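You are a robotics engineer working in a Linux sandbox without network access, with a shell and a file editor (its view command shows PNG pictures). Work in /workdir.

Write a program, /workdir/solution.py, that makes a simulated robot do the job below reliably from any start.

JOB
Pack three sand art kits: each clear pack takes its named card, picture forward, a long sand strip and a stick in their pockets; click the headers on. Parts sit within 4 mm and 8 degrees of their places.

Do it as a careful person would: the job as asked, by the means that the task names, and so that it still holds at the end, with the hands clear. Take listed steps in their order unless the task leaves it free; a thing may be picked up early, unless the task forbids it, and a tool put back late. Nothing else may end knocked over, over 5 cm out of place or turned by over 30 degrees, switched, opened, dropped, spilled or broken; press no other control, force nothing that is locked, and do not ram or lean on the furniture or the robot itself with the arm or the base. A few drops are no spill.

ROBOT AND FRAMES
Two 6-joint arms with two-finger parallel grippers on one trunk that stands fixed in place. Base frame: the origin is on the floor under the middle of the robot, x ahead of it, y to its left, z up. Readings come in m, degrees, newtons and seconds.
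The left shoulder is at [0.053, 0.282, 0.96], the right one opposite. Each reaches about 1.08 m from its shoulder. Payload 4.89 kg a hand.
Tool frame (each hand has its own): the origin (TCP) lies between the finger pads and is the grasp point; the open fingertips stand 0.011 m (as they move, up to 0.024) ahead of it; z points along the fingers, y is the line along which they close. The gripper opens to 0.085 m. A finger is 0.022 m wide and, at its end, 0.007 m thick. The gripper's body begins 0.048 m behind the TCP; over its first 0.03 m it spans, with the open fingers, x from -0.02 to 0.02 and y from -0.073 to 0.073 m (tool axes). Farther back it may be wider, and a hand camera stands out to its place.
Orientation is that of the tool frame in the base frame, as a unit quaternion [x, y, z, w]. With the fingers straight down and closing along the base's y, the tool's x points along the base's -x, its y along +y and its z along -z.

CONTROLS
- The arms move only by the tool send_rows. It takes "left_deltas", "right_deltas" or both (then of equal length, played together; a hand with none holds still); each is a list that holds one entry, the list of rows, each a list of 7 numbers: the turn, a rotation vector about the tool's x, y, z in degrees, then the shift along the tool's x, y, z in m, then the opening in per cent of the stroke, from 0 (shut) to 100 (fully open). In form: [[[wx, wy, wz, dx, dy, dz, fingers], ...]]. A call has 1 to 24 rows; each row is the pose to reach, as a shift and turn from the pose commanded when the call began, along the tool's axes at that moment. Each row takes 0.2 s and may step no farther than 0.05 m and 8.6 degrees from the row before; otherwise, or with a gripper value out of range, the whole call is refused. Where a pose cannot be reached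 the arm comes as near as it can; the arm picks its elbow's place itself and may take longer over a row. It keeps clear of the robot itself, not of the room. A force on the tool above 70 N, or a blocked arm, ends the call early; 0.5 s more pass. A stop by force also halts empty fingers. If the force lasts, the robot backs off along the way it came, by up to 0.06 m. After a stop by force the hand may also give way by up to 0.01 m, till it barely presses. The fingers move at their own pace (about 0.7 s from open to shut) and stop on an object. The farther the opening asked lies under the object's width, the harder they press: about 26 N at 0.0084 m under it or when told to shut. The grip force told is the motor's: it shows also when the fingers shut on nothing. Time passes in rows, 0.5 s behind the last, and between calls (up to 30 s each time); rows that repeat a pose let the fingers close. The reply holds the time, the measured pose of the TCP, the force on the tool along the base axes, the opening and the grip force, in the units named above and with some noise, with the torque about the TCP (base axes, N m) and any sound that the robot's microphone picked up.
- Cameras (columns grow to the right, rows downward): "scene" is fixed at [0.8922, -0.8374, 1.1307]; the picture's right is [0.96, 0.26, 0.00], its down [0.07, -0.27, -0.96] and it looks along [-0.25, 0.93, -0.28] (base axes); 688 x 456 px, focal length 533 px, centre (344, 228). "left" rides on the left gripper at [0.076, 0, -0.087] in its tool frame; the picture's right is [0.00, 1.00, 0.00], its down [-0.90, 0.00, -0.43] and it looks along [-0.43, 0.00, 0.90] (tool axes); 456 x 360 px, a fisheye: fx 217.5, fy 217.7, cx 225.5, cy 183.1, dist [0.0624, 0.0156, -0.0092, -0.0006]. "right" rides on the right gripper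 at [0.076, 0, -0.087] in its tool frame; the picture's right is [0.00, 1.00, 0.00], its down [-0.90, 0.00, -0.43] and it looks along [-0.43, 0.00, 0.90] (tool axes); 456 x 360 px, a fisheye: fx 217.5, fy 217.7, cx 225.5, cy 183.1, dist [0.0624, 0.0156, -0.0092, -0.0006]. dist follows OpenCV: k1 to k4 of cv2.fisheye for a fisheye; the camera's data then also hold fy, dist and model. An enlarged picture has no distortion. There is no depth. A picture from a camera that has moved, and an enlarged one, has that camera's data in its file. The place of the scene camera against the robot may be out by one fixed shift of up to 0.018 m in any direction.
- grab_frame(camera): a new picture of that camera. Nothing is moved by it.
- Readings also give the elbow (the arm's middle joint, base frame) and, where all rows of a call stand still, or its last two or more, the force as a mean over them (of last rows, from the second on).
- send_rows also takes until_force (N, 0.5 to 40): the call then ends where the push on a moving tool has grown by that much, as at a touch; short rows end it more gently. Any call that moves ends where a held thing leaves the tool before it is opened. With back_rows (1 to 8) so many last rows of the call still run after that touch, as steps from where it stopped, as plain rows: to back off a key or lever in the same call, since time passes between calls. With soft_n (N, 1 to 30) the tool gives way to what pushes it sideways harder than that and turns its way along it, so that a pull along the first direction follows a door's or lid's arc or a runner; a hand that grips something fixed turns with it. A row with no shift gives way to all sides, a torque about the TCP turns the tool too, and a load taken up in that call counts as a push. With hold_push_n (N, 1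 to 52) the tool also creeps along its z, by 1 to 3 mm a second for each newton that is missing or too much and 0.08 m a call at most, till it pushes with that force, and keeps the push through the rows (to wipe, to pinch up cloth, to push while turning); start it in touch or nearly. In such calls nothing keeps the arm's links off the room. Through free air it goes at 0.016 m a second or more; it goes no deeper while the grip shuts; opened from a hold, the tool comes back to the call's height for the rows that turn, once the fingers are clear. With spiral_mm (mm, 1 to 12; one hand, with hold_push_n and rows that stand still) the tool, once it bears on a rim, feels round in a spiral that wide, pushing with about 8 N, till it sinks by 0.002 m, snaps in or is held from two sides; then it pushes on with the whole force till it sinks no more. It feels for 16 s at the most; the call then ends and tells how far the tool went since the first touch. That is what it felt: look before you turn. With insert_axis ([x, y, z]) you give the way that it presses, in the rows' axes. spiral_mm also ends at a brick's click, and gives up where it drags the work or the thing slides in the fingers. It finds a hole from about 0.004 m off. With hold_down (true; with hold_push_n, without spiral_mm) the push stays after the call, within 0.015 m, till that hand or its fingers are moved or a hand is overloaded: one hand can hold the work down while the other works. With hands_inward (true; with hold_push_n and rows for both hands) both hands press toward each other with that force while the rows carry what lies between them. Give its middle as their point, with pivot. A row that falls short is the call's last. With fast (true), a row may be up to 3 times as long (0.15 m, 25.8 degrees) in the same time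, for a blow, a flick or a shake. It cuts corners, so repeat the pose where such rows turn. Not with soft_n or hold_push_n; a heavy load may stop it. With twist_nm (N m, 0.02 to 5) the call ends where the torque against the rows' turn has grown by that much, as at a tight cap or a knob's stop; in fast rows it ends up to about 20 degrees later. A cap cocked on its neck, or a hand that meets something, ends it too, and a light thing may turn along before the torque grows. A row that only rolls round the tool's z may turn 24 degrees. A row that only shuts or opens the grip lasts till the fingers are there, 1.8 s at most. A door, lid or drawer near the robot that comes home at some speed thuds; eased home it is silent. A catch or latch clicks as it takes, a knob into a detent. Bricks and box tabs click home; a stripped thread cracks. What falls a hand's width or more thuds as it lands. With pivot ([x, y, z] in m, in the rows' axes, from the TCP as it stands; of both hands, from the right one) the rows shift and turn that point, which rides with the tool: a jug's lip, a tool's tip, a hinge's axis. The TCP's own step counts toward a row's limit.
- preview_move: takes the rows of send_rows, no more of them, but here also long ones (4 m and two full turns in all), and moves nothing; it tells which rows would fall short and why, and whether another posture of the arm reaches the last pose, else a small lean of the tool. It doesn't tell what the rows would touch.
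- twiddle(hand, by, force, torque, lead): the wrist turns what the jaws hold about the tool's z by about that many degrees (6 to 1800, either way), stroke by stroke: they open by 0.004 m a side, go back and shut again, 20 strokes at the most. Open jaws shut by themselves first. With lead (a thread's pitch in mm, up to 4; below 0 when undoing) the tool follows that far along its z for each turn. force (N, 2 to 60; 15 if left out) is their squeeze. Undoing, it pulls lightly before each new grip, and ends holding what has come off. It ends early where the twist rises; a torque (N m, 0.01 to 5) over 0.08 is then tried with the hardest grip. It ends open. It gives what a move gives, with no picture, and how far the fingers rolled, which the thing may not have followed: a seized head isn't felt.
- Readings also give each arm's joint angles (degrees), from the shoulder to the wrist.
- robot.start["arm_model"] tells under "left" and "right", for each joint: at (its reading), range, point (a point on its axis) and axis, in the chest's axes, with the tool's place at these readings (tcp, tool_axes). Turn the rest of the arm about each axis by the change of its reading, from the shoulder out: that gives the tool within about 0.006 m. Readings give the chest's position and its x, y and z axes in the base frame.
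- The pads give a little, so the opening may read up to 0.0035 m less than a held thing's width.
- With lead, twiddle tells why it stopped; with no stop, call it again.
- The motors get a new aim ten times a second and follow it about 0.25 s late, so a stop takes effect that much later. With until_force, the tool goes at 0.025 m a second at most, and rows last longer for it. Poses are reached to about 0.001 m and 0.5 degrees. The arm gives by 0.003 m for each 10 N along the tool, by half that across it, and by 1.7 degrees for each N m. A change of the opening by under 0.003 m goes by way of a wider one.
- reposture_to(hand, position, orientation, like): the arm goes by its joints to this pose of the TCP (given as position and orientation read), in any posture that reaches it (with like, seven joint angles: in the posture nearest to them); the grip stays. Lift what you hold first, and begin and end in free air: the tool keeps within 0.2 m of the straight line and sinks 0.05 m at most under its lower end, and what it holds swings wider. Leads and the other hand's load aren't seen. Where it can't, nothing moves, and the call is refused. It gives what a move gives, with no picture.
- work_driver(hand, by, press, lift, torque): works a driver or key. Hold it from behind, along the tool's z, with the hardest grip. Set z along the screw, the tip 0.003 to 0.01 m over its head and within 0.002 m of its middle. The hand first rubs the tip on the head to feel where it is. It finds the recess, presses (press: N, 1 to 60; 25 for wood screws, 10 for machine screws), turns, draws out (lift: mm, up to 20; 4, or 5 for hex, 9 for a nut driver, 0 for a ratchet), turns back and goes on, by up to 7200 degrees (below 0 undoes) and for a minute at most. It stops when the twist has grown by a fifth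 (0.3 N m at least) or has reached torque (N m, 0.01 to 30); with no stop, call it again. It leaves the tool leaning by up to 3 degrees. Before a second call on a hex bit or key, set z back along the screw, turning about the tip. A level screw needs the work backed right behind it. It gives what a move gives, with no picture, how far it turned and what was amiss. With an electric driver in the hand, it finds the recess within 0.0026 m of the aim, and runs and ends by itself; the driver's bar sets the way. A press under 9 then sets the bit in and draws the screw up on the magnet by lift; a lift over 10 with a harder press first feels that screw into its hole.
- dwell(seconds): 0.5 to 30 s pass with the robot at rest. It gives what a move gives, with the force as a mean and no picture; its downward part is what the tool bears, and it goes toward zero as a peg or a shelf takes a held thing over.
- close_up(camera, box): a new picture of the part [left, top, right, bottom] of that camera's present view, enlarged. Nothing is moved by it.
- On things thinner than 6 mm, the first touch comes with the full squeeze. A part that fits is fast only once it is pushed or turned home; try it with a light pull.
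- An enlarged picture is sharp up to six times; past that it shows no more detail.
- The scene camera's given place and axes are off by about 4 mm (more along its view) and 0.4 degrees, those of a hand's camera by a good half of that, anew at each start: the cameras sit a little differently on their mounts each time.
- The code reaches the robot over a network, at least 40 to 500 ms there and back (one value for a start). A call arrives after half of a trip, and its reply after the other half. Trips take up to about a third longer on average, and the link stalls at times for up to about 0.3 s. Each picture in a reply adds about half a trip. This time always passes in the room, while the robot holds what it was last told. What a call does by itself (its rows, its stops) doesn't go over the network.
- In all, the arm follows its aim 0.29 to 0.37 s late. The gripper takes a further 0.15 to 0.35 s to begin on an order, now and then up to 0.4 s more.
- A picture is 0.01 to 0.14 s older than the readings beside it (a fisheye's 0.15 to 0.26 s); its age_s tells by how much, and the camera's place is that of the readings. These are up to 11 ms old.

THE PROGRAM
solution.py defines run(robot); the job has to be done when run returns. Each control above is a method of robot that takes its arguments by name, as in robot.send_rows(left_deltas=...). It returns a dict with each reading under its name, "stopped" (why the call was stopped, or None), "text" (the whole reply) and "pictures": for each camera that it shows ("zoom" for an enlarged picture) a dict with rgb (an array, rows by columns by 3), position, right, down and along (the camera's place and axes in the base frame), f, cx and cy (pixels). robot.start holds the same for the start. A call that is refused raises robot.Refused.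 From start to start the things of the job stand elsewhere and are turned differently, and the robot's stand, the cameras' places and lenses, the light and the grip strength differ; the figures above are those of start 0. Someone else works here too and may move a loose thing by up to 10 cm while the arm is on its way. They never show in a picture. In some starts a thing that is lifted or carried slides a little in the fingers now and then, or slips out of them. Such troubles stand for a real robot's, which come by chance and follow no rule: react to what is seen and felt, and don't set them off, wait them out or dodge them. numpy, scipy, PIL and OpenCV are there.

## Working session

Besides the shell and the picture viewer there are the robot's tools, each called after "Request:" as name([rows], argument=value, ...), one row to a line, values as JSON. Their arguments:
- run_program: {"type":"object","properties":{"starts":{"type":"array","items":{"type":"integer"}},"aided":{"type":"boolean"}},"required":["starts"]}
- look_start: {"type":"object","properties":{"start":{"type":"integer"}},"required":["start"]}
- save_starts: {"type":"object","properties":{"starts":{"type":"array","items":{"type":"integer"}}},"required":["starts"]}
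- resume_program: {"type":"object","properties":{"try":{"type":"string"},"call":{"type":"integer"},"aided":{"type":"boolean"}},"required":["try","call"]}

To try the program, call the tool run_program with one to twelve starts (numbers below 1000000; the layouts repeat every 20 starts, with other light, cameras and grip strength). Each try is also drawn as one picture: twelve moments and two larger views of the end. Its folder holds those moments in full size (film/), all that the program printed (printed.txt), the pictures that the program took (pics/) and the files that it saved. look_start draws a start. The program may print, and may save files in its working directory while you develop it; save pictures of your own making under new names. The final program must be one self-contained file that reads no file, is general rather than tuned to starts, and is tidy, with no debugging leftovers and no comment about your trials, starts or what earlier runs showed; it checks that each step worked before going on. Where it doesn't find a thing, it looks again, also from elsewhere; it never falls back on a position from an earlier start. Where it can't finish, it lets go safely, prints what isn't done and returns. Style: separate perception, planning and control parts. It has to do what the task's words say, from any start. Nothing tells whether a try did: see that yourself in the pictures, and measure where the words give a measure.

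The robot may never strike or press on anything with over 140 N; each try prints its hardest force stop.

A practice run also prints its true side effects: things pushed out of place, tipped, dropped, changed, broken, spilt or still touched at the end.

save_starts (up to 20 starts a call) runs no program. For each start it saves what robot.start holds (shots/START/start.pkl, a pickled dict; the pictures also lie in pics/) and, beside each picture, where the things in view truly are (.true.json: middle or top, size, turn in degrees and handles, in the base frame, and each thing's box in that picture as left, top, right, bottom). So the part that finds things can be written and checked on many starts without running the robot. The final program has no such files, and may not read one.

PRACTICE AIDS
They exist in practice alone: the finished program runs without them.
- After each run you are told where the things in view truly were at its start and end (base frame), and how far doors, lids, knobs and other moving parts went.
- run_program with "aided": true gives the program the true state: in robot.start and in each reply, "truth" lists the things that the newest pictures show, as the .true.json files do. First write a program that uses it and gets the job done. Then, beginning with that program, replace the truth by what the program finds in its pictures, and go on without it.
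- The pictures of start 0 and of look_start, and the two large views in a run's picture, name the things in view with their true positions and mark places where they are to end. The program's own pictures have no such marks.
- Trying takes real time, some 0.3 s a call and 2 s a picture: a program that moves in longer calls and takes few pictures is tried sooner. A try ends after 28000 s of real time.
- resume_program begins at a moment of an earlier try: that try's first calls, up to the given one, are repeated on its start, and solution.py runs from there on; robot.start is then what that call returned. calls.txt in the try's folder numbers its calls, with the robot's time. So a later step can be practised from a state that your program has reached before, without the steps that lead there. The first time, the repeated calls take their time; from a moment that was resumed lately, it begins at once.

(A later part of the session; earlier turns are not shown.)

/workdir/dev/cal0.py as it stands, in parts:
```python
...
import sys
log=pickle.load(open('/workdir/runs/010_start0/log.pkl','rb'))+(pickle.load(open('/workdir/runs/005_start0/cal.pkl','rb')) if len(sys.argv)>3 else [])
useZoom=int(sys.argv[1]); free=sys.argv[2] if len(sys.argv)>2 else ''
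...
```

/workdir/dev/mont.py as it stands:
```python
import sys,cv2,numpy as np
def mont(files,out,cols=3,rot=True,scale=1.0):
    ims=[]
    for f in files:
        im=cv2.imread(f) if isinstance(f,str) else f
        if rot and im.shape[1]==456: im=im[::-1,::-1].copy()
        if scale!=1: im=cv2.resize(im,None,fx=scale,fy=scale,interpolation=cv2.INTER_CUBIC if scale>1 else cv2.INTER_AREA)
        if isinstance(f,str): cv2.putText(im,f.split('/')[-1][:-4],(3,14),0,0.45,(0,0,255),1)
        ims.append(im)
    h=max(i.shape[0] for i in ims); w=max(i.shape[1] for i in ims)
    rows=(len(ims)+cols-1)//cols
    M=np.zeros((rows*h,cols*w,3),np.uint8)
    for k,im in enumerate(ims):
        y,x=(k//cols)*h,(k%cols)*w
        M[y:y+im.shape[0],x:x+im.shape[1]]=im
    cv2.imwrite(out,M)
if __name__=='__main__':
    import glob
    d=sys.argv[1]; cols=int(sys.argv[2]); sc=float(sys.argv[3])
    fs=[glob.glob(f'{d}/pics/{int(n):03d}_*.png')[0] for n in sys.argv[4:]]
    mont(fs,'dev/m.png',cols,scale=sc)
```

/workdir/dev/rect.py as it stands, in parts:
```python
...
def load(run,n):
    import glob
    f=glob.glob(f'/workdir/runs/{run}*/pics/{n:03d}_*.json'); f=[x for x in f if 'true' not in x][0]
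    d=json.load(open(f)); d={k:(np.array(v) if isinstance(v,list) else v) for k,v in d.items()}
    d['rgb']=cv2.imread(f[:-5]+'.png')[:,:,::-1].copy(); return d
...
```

View /workdir/start0/pics/000_scene.png

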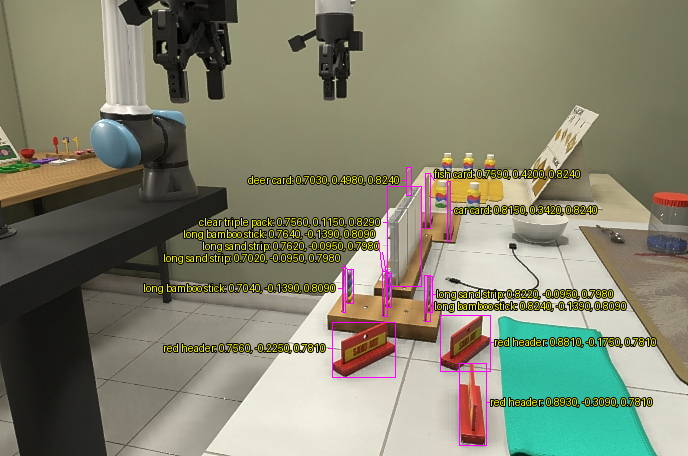

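View /workdir/dev/m7.png

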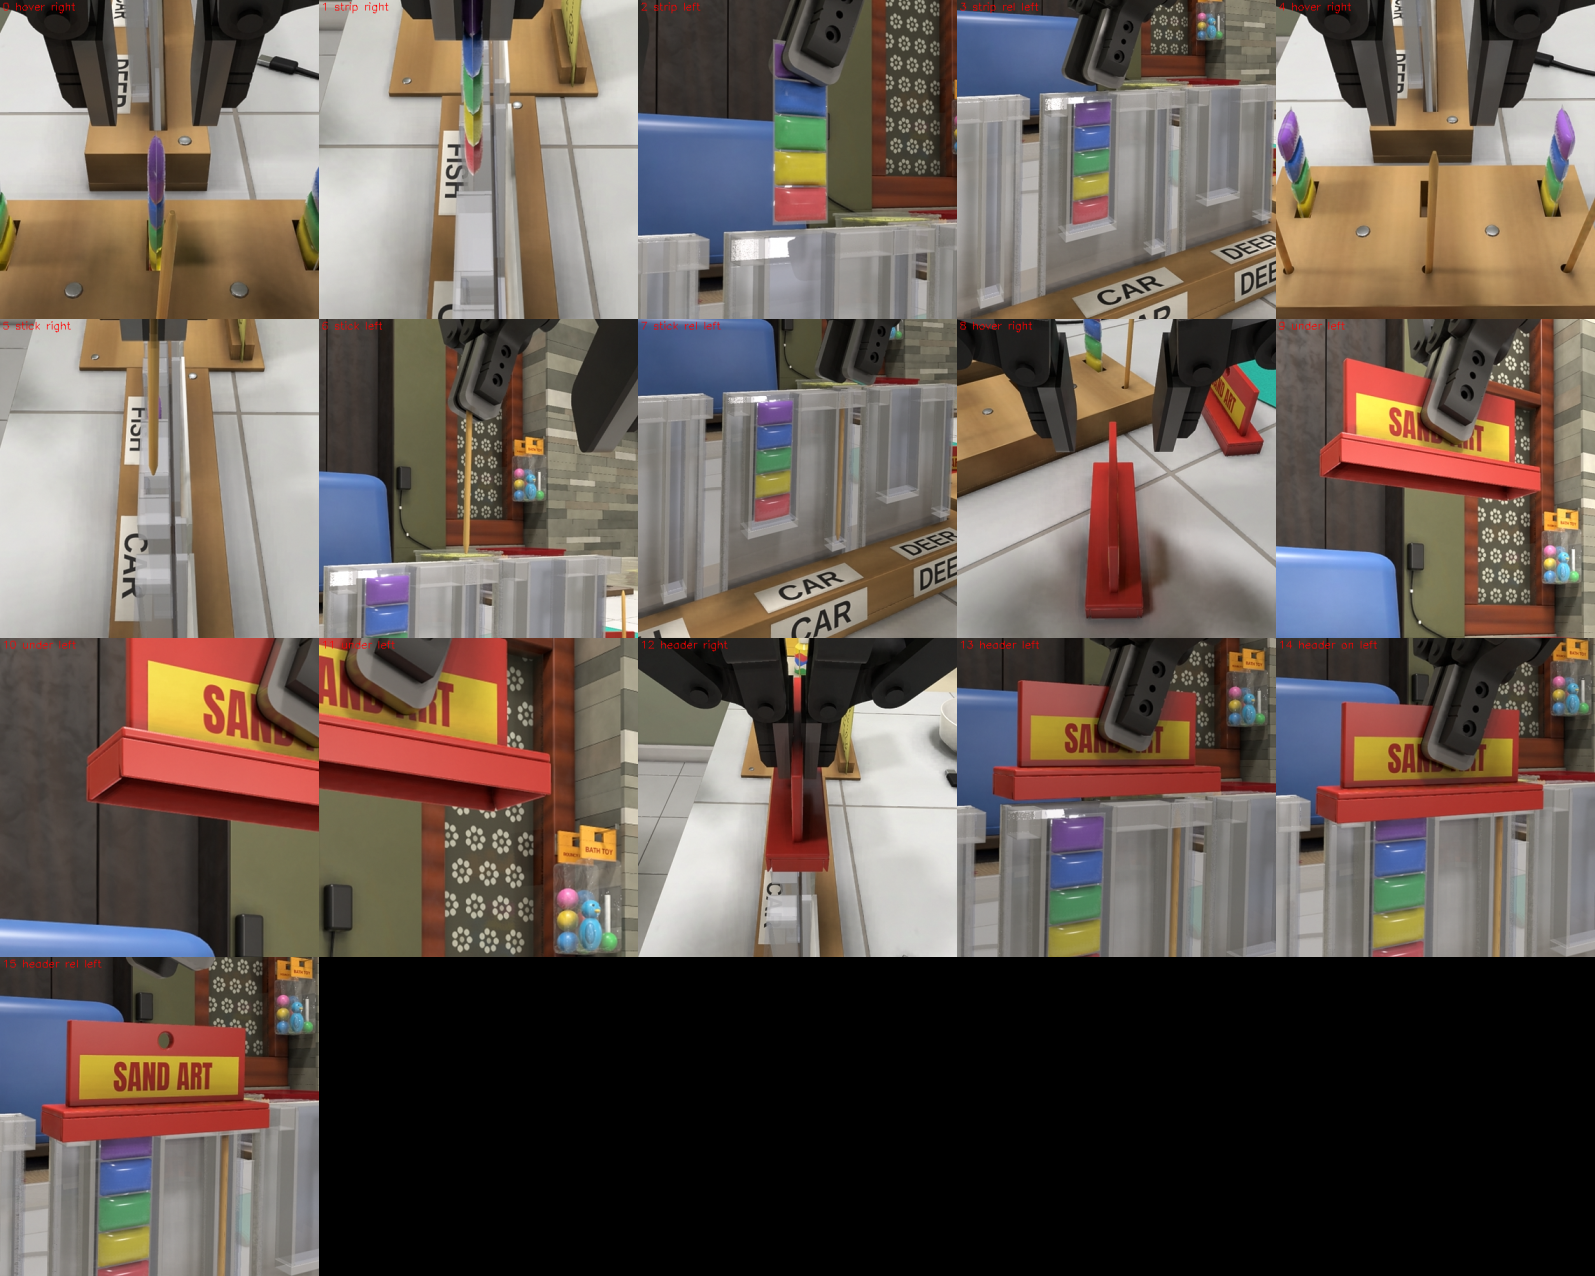

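View /workdir/dev/m10.png

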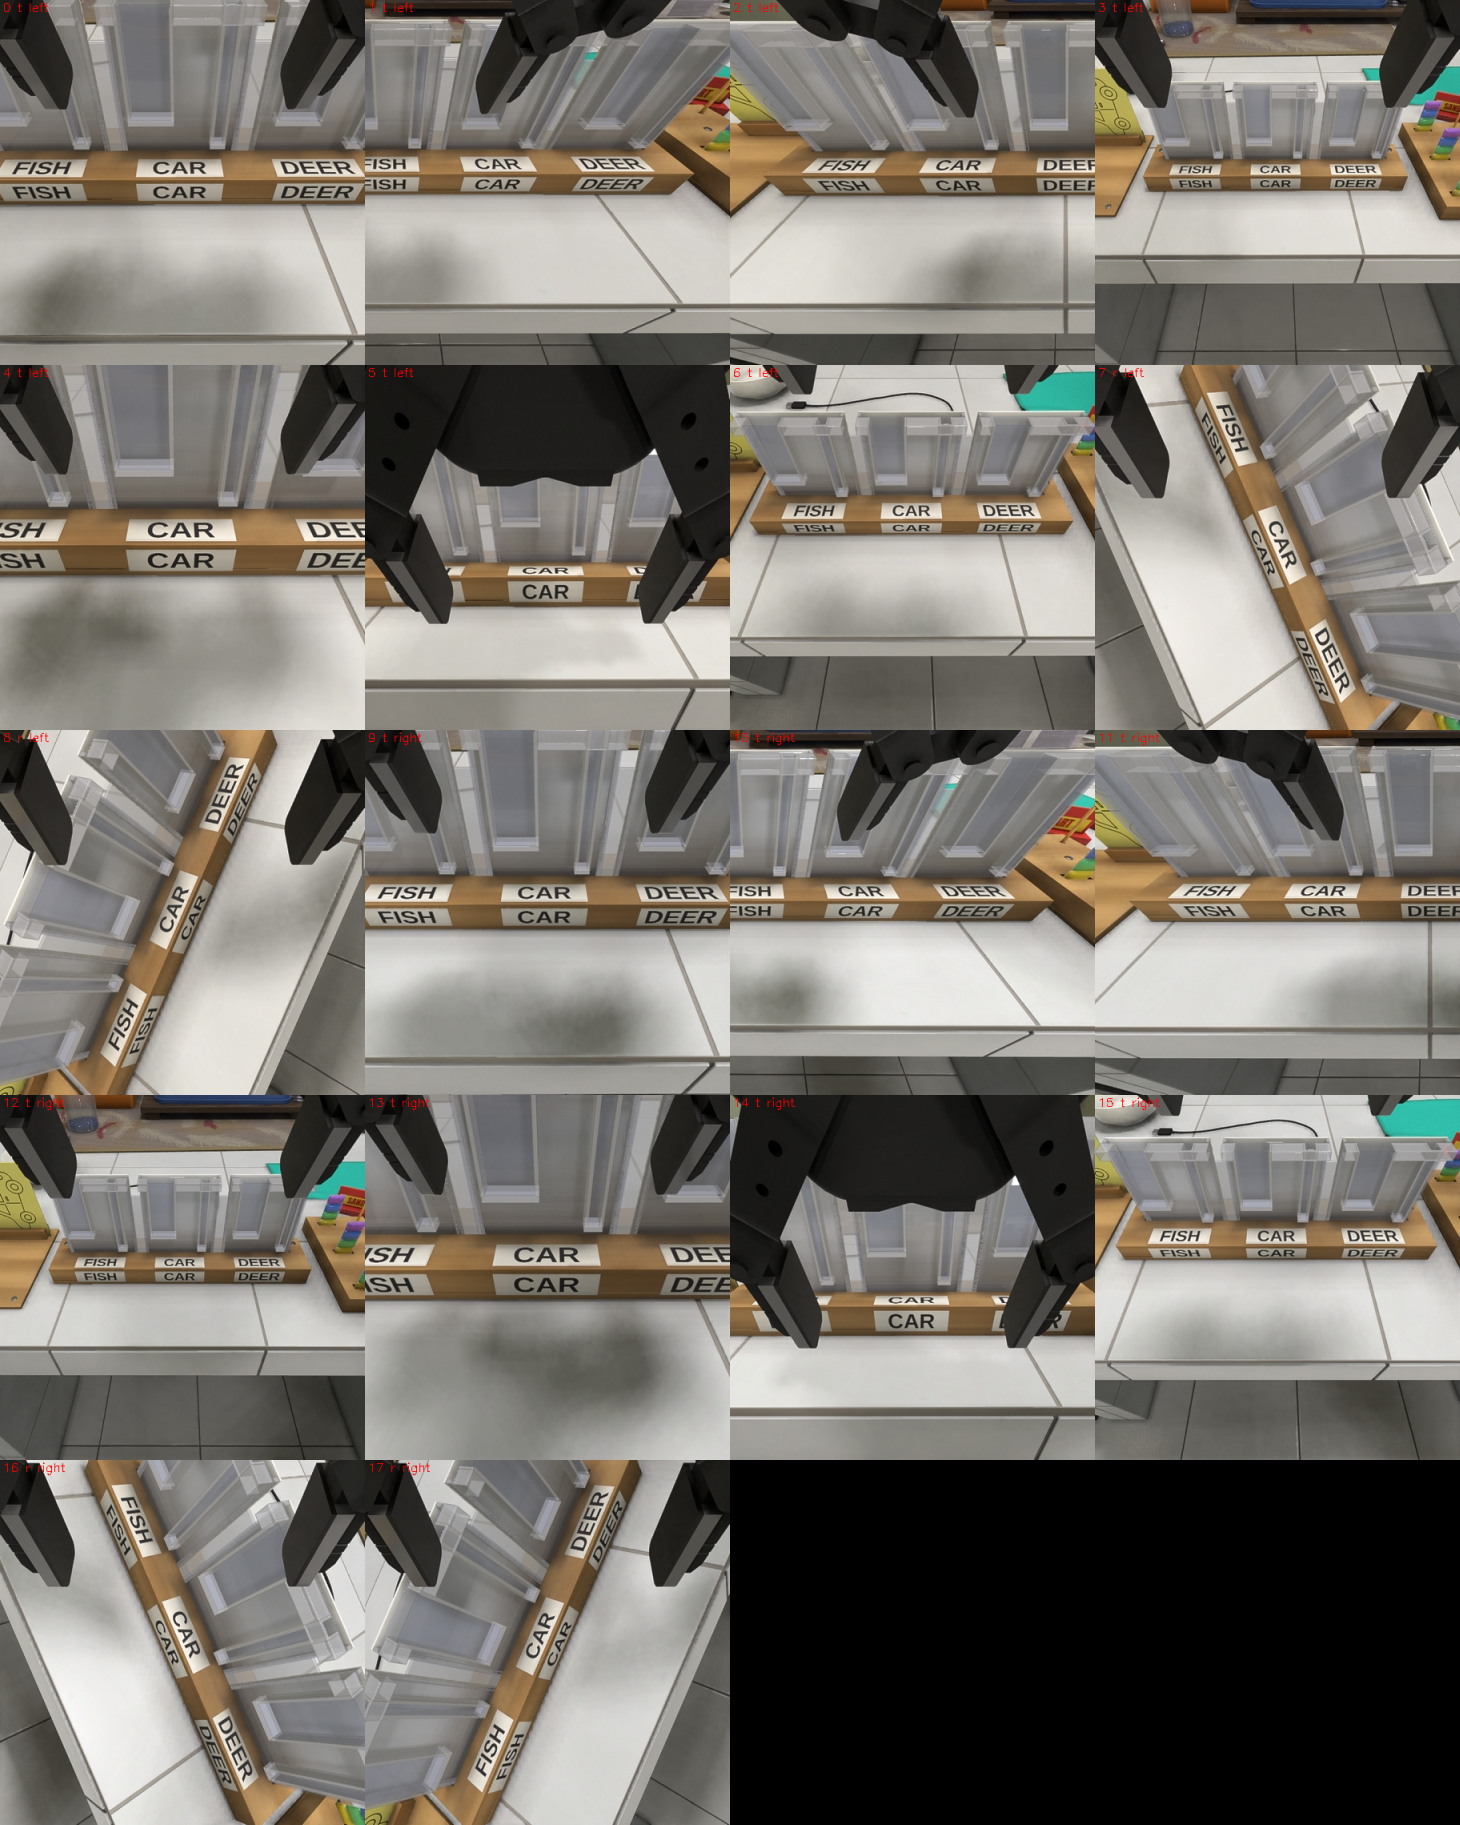

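```bash
cd /workdir; sed -n '/^def run/,$p' runs/010_start0/solution.py; cat runs/010_start0/printed.txt | head -40
```

```text
def run(robot):
    L, R = Arm(robot,'left'), Arm(robot,'right')
    lab = np.array([0.735,0.115,0.783])
    for A,sg in ((L,1),(R,-1)):
        p,Q=aim(lab+[-0.15,0,0.15],lab+[0.02,0,0.0],0)
        for d in ([0,0,0],[0,0.09,0],[0,-0.09,0],[-0.11,0,0.11],[0.03,0,-0.03],[-0.06,0,-0.06],[0.0,0,0.09]):
            A.move(p+d,Q,hold=2); A.shot('t',[(lab,110)])
        for roll in (70,-70):
            p,Q=aim(lab+[-0.13,0,0.20],lab+[0.0,0,0.0],roll); A.move(p,Q,hold=2); A.shot('r',[(lab,110)])
        A.move([0.5,0.35*sg,1.1],DOWN)
```

View /workdir/dev/m6.png

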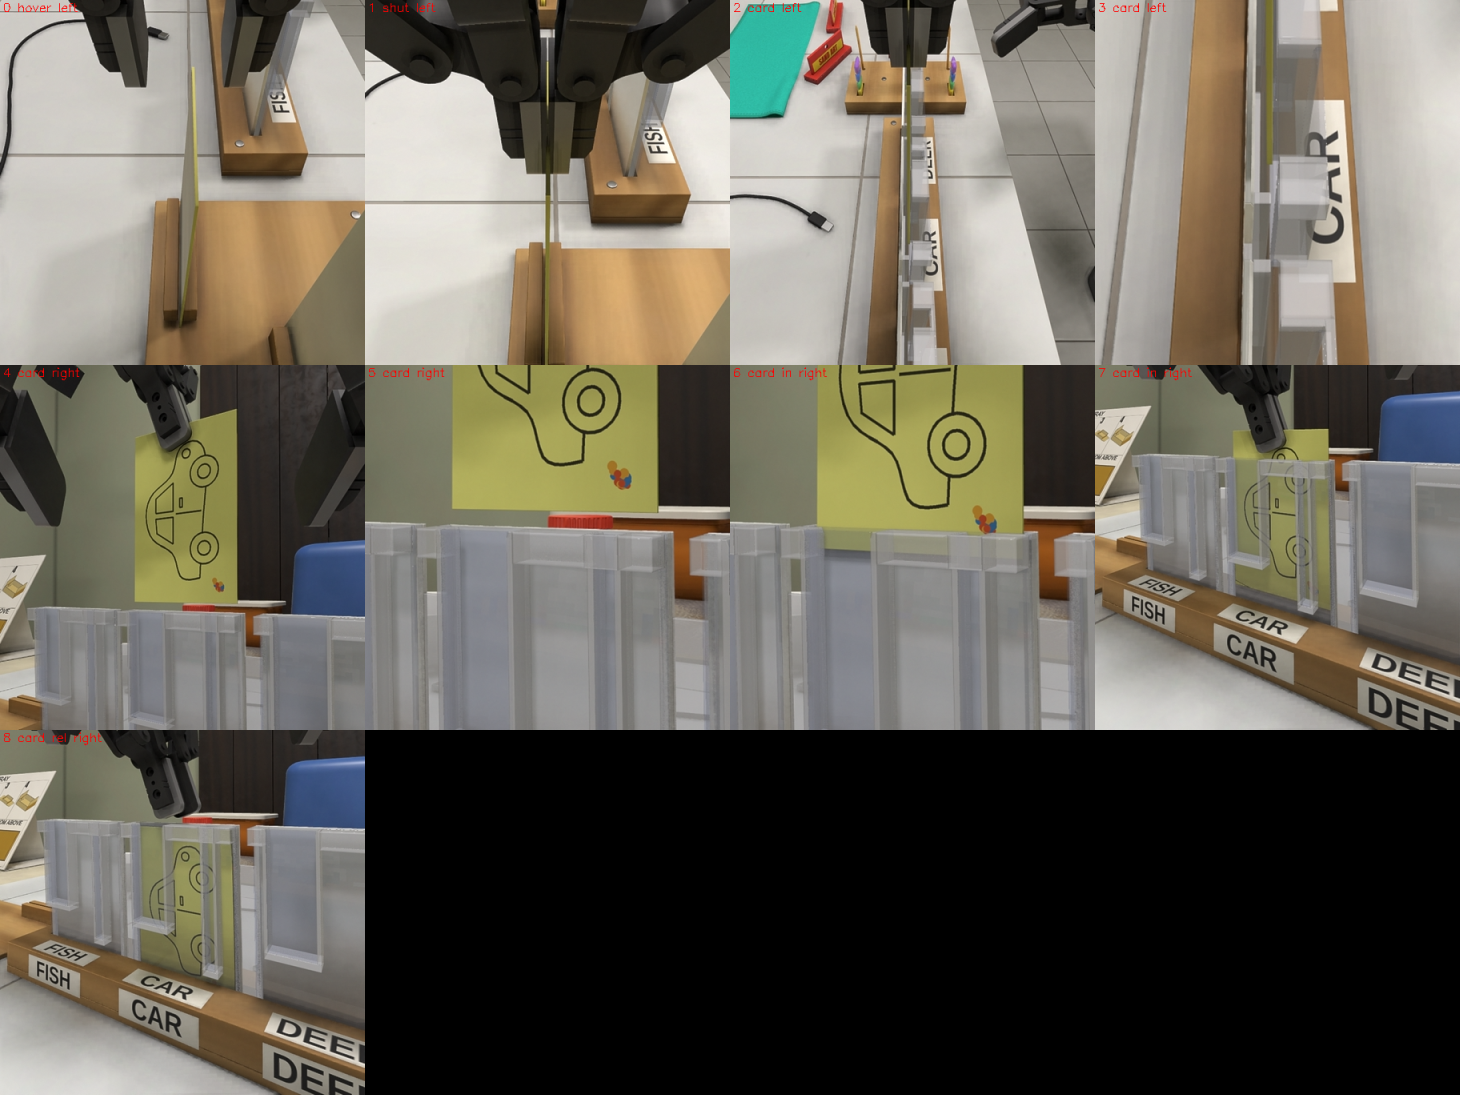

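```bash
cd /workdir; python3 - <<'E'
import sys; sys.path.insert(0,'dev')
from mont import mont
mont([f'shots/{i}/pics/000_{c}.png' for i,c in [(0,'left'),(0,'right'),(7,'left'),(3,'right'),(13,'left'),(16,'right')]],'dev/m.png',3,scale=1.0)
E
```

```text
(no output)
```

View /workdir/dev/m.png

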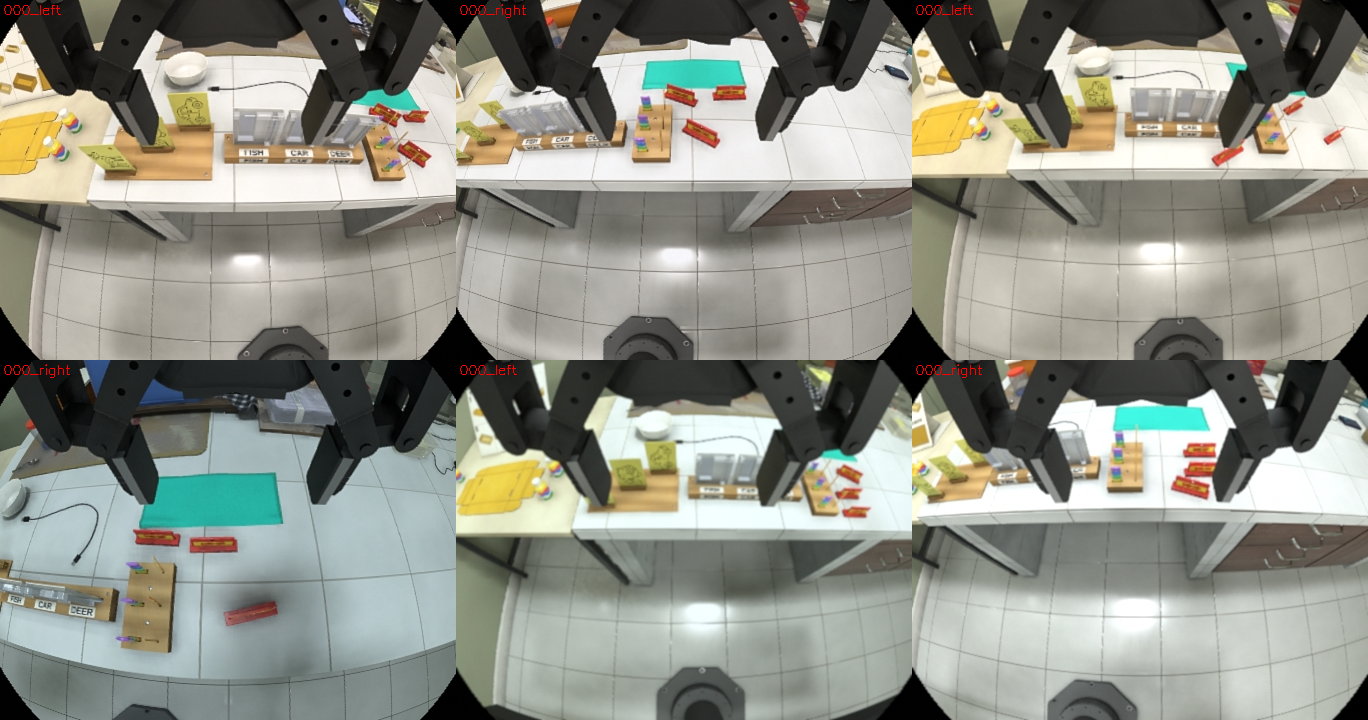

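```bash
cd /workdir; python3 dev/kin.py | tail -20; python3 - <<'E'
import pickle,numpy as np
np.set_printoptions(precision=4,suppress=True,linewidth=160)
S=pickle.load(open('shots/0/start.pkl','rb'))
print([k for k in S])
m=S['arm_model']['right']
for k,v in m.items(): print(k,v)
p=S['pictures']['left']; print({k:v for k,v in p.items() if k!='rgb'})
for i in range(1,20,3):
    S=pickle.load(open(f'shots/{i}/start.pkl','rb')); p=S['pictures']['left']; print(i,p['f'],p['fy'],p['cx'],p['cy'],p['dist'],S['chest position'])
E
```

```text
0 [0.756 0.115] tilt card,strip,stick,header [0, 25, 20, 20]
1 [0.706 0.115] tilt card,strip,stick,header [0, 15, 5, 10]
2 [0.706 0.015] tilt card,strip,stick,header [0, 0, 0, 0]
3 [ 0.656 -0.035] tilt card,strip,stick,header [0, 0, 0, 0]
4 [0.806 0.015] tilt card,strip,stick,header [20, 20, 15, 15]
5 [ 0.806 -0.085] tilt card,strip,stick,header [35, 0, 0, 0]
6 [0.706 0.115] tilt card,strip,stick,header [0, 15, 5, 10]
7 [0.806 0.065] tilt card,strip,stick,header [10, 30, 25, 25]
8 [0.756 0.015] tilt card,strip,stick,header [5, 5, 0, 0]
9 [ 0.656 -0.035] tilt card,strip,stick,header [0, 0, 0, 0]
10 [0.706 0.065] tilt card,strip,stick,header [0, 5, 0, 0]
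11 [0.706 0.015] tilt card,strip,stick,header [0, 0, 0, 0]
12 [ 0.756 -0.035] tilt card,strip,stick,header [15, 0, 0, 0]
13 [ 0.756 -0.085] tilt card,strip,stick,header [20, 0, 0, 0]
14 [0.756 0.015] tilt card,strip,stick,header [5, 5, 0, 0]
15 [ 0.806 -0.035] tilt card,strip,stick,header [25, 10, 5, 5]
16 [0.856 0.015] tilt card,strip,stick,header [35, 35, 30, 30]
17 [0.706 0.115] tilt card,strip,stick,header [0, 15, 5, 10]
18 [0.806 0.065] tilt card,strip,stick,header [10, 30, 25, 25]
19 [0.706 0.065] tilt card,strip,stick,header [0, 5, 0, 0]
['stopped', 'text', 'clock', 'left_position', 'left_orientation', 'left_wrist_force', 'left_moment', 'left_gripper_width', 'left_gripper_force', 'left_joint angles', 'left_elbow', 'right_position', 'right_orientation', 'right_wrist_force', 'right_moment', 'right_gripper_width', 'right_gripper_force', 'right_joint angles', 'right_elbow', 'chest position', 'chest axes', 'pictures', 'arm_model']
at [11.19, 1.81, 0.0, 95.15, 96.95, 89.96, 11.18]
range [[-170.0, 170.0], [-95.0, 112.0], [0.0, 0.0], [2.0, 164.0], [-66.0, 273.0], [-170.0, 170.0], [-175.0, 175.0]]
point [[0.06, -0.42, 0.0], [0.0332, -0.2846, 0.0], [0.0332, -0.2846, 0.0], [0.0718, -0.4105, 0.4248], [0.4536, -0.335, 0.3772], [0.4289, -0.2104, 0.3772], [0.527, -0.191, 0.2772]]
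axis [[0.0, 0.0, 1.0], [-0.1941, 0.981, 0.0], [0.0, 0.0, 0.0], [-0.1941, 0.981, 0.0], [0.1941, -0.981, 0.0], [-0.981, -0.1941, 0.0003], [-0.0004, 0.0005, -1.0]]
slides [False, False, False, False, False, False, False]
tcp [0.5269, -0.1909, 0.1352]
tool_axes [[-1.0, -0.0001, 0.0004], [-0.0001, 1.0, 0.0005], [-0.0004, 0.0005, -1.0]]
{'position': array([0.5037, 0.2605, 1.1641]), 'right': array([-0.0002,  1.    , -0.0004]), 'down': array([0.9025, 0.0004, 0.4306]), 'along': array([ 0.4306, -0.0003, -0.9025]), 'f': 217.5, 'cx': 225.5, 'cy': 183.1, 'fy': 217.7, 'dist': array([ 0.0624,  0.0156, -0.0092, -0.0006]), 'model': 'fisheye', 'age_s': 0.21}
1 217.5 217.7 225.5 183.1 [ 0.0624  0.0156 -0.0092 -0.0006] [0.0002, 0.0001, 0.9602]
4 217.5 217.7 225.5 183.1 [ 0.0624  0.0156 -0.0092 -0.0006] [0.0001, 0.0, 0.9601]
7 217.5 217.7 225.5 183.1 [ 0.0624  0.0156 -0.0092 -0.0006] [0.0, -0.0002, 0.96]
10 217.5 217.7 225.5 183.1 [ 0.0624  0.0156 -0.0092 -0.0006] [0.0, 0.0001, 0.96]
13 217.5 217.7 225.5 183.1 [ 0.0624  0.0156 -0.0092 -0.0006] [-0.0, -0.0001, 0.9602]
16 217.5 217.7 225.5 183.1 [ 0.0624  0.0156 -0.0092 -0.0006] [-0.0, -0.0001, 0.9599]
19 217.5 217.7 225.5 183.1 [ 0.0624  0.0156 -0.0092 -0.0006] [0.0001, -0.0, 0.96]
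```

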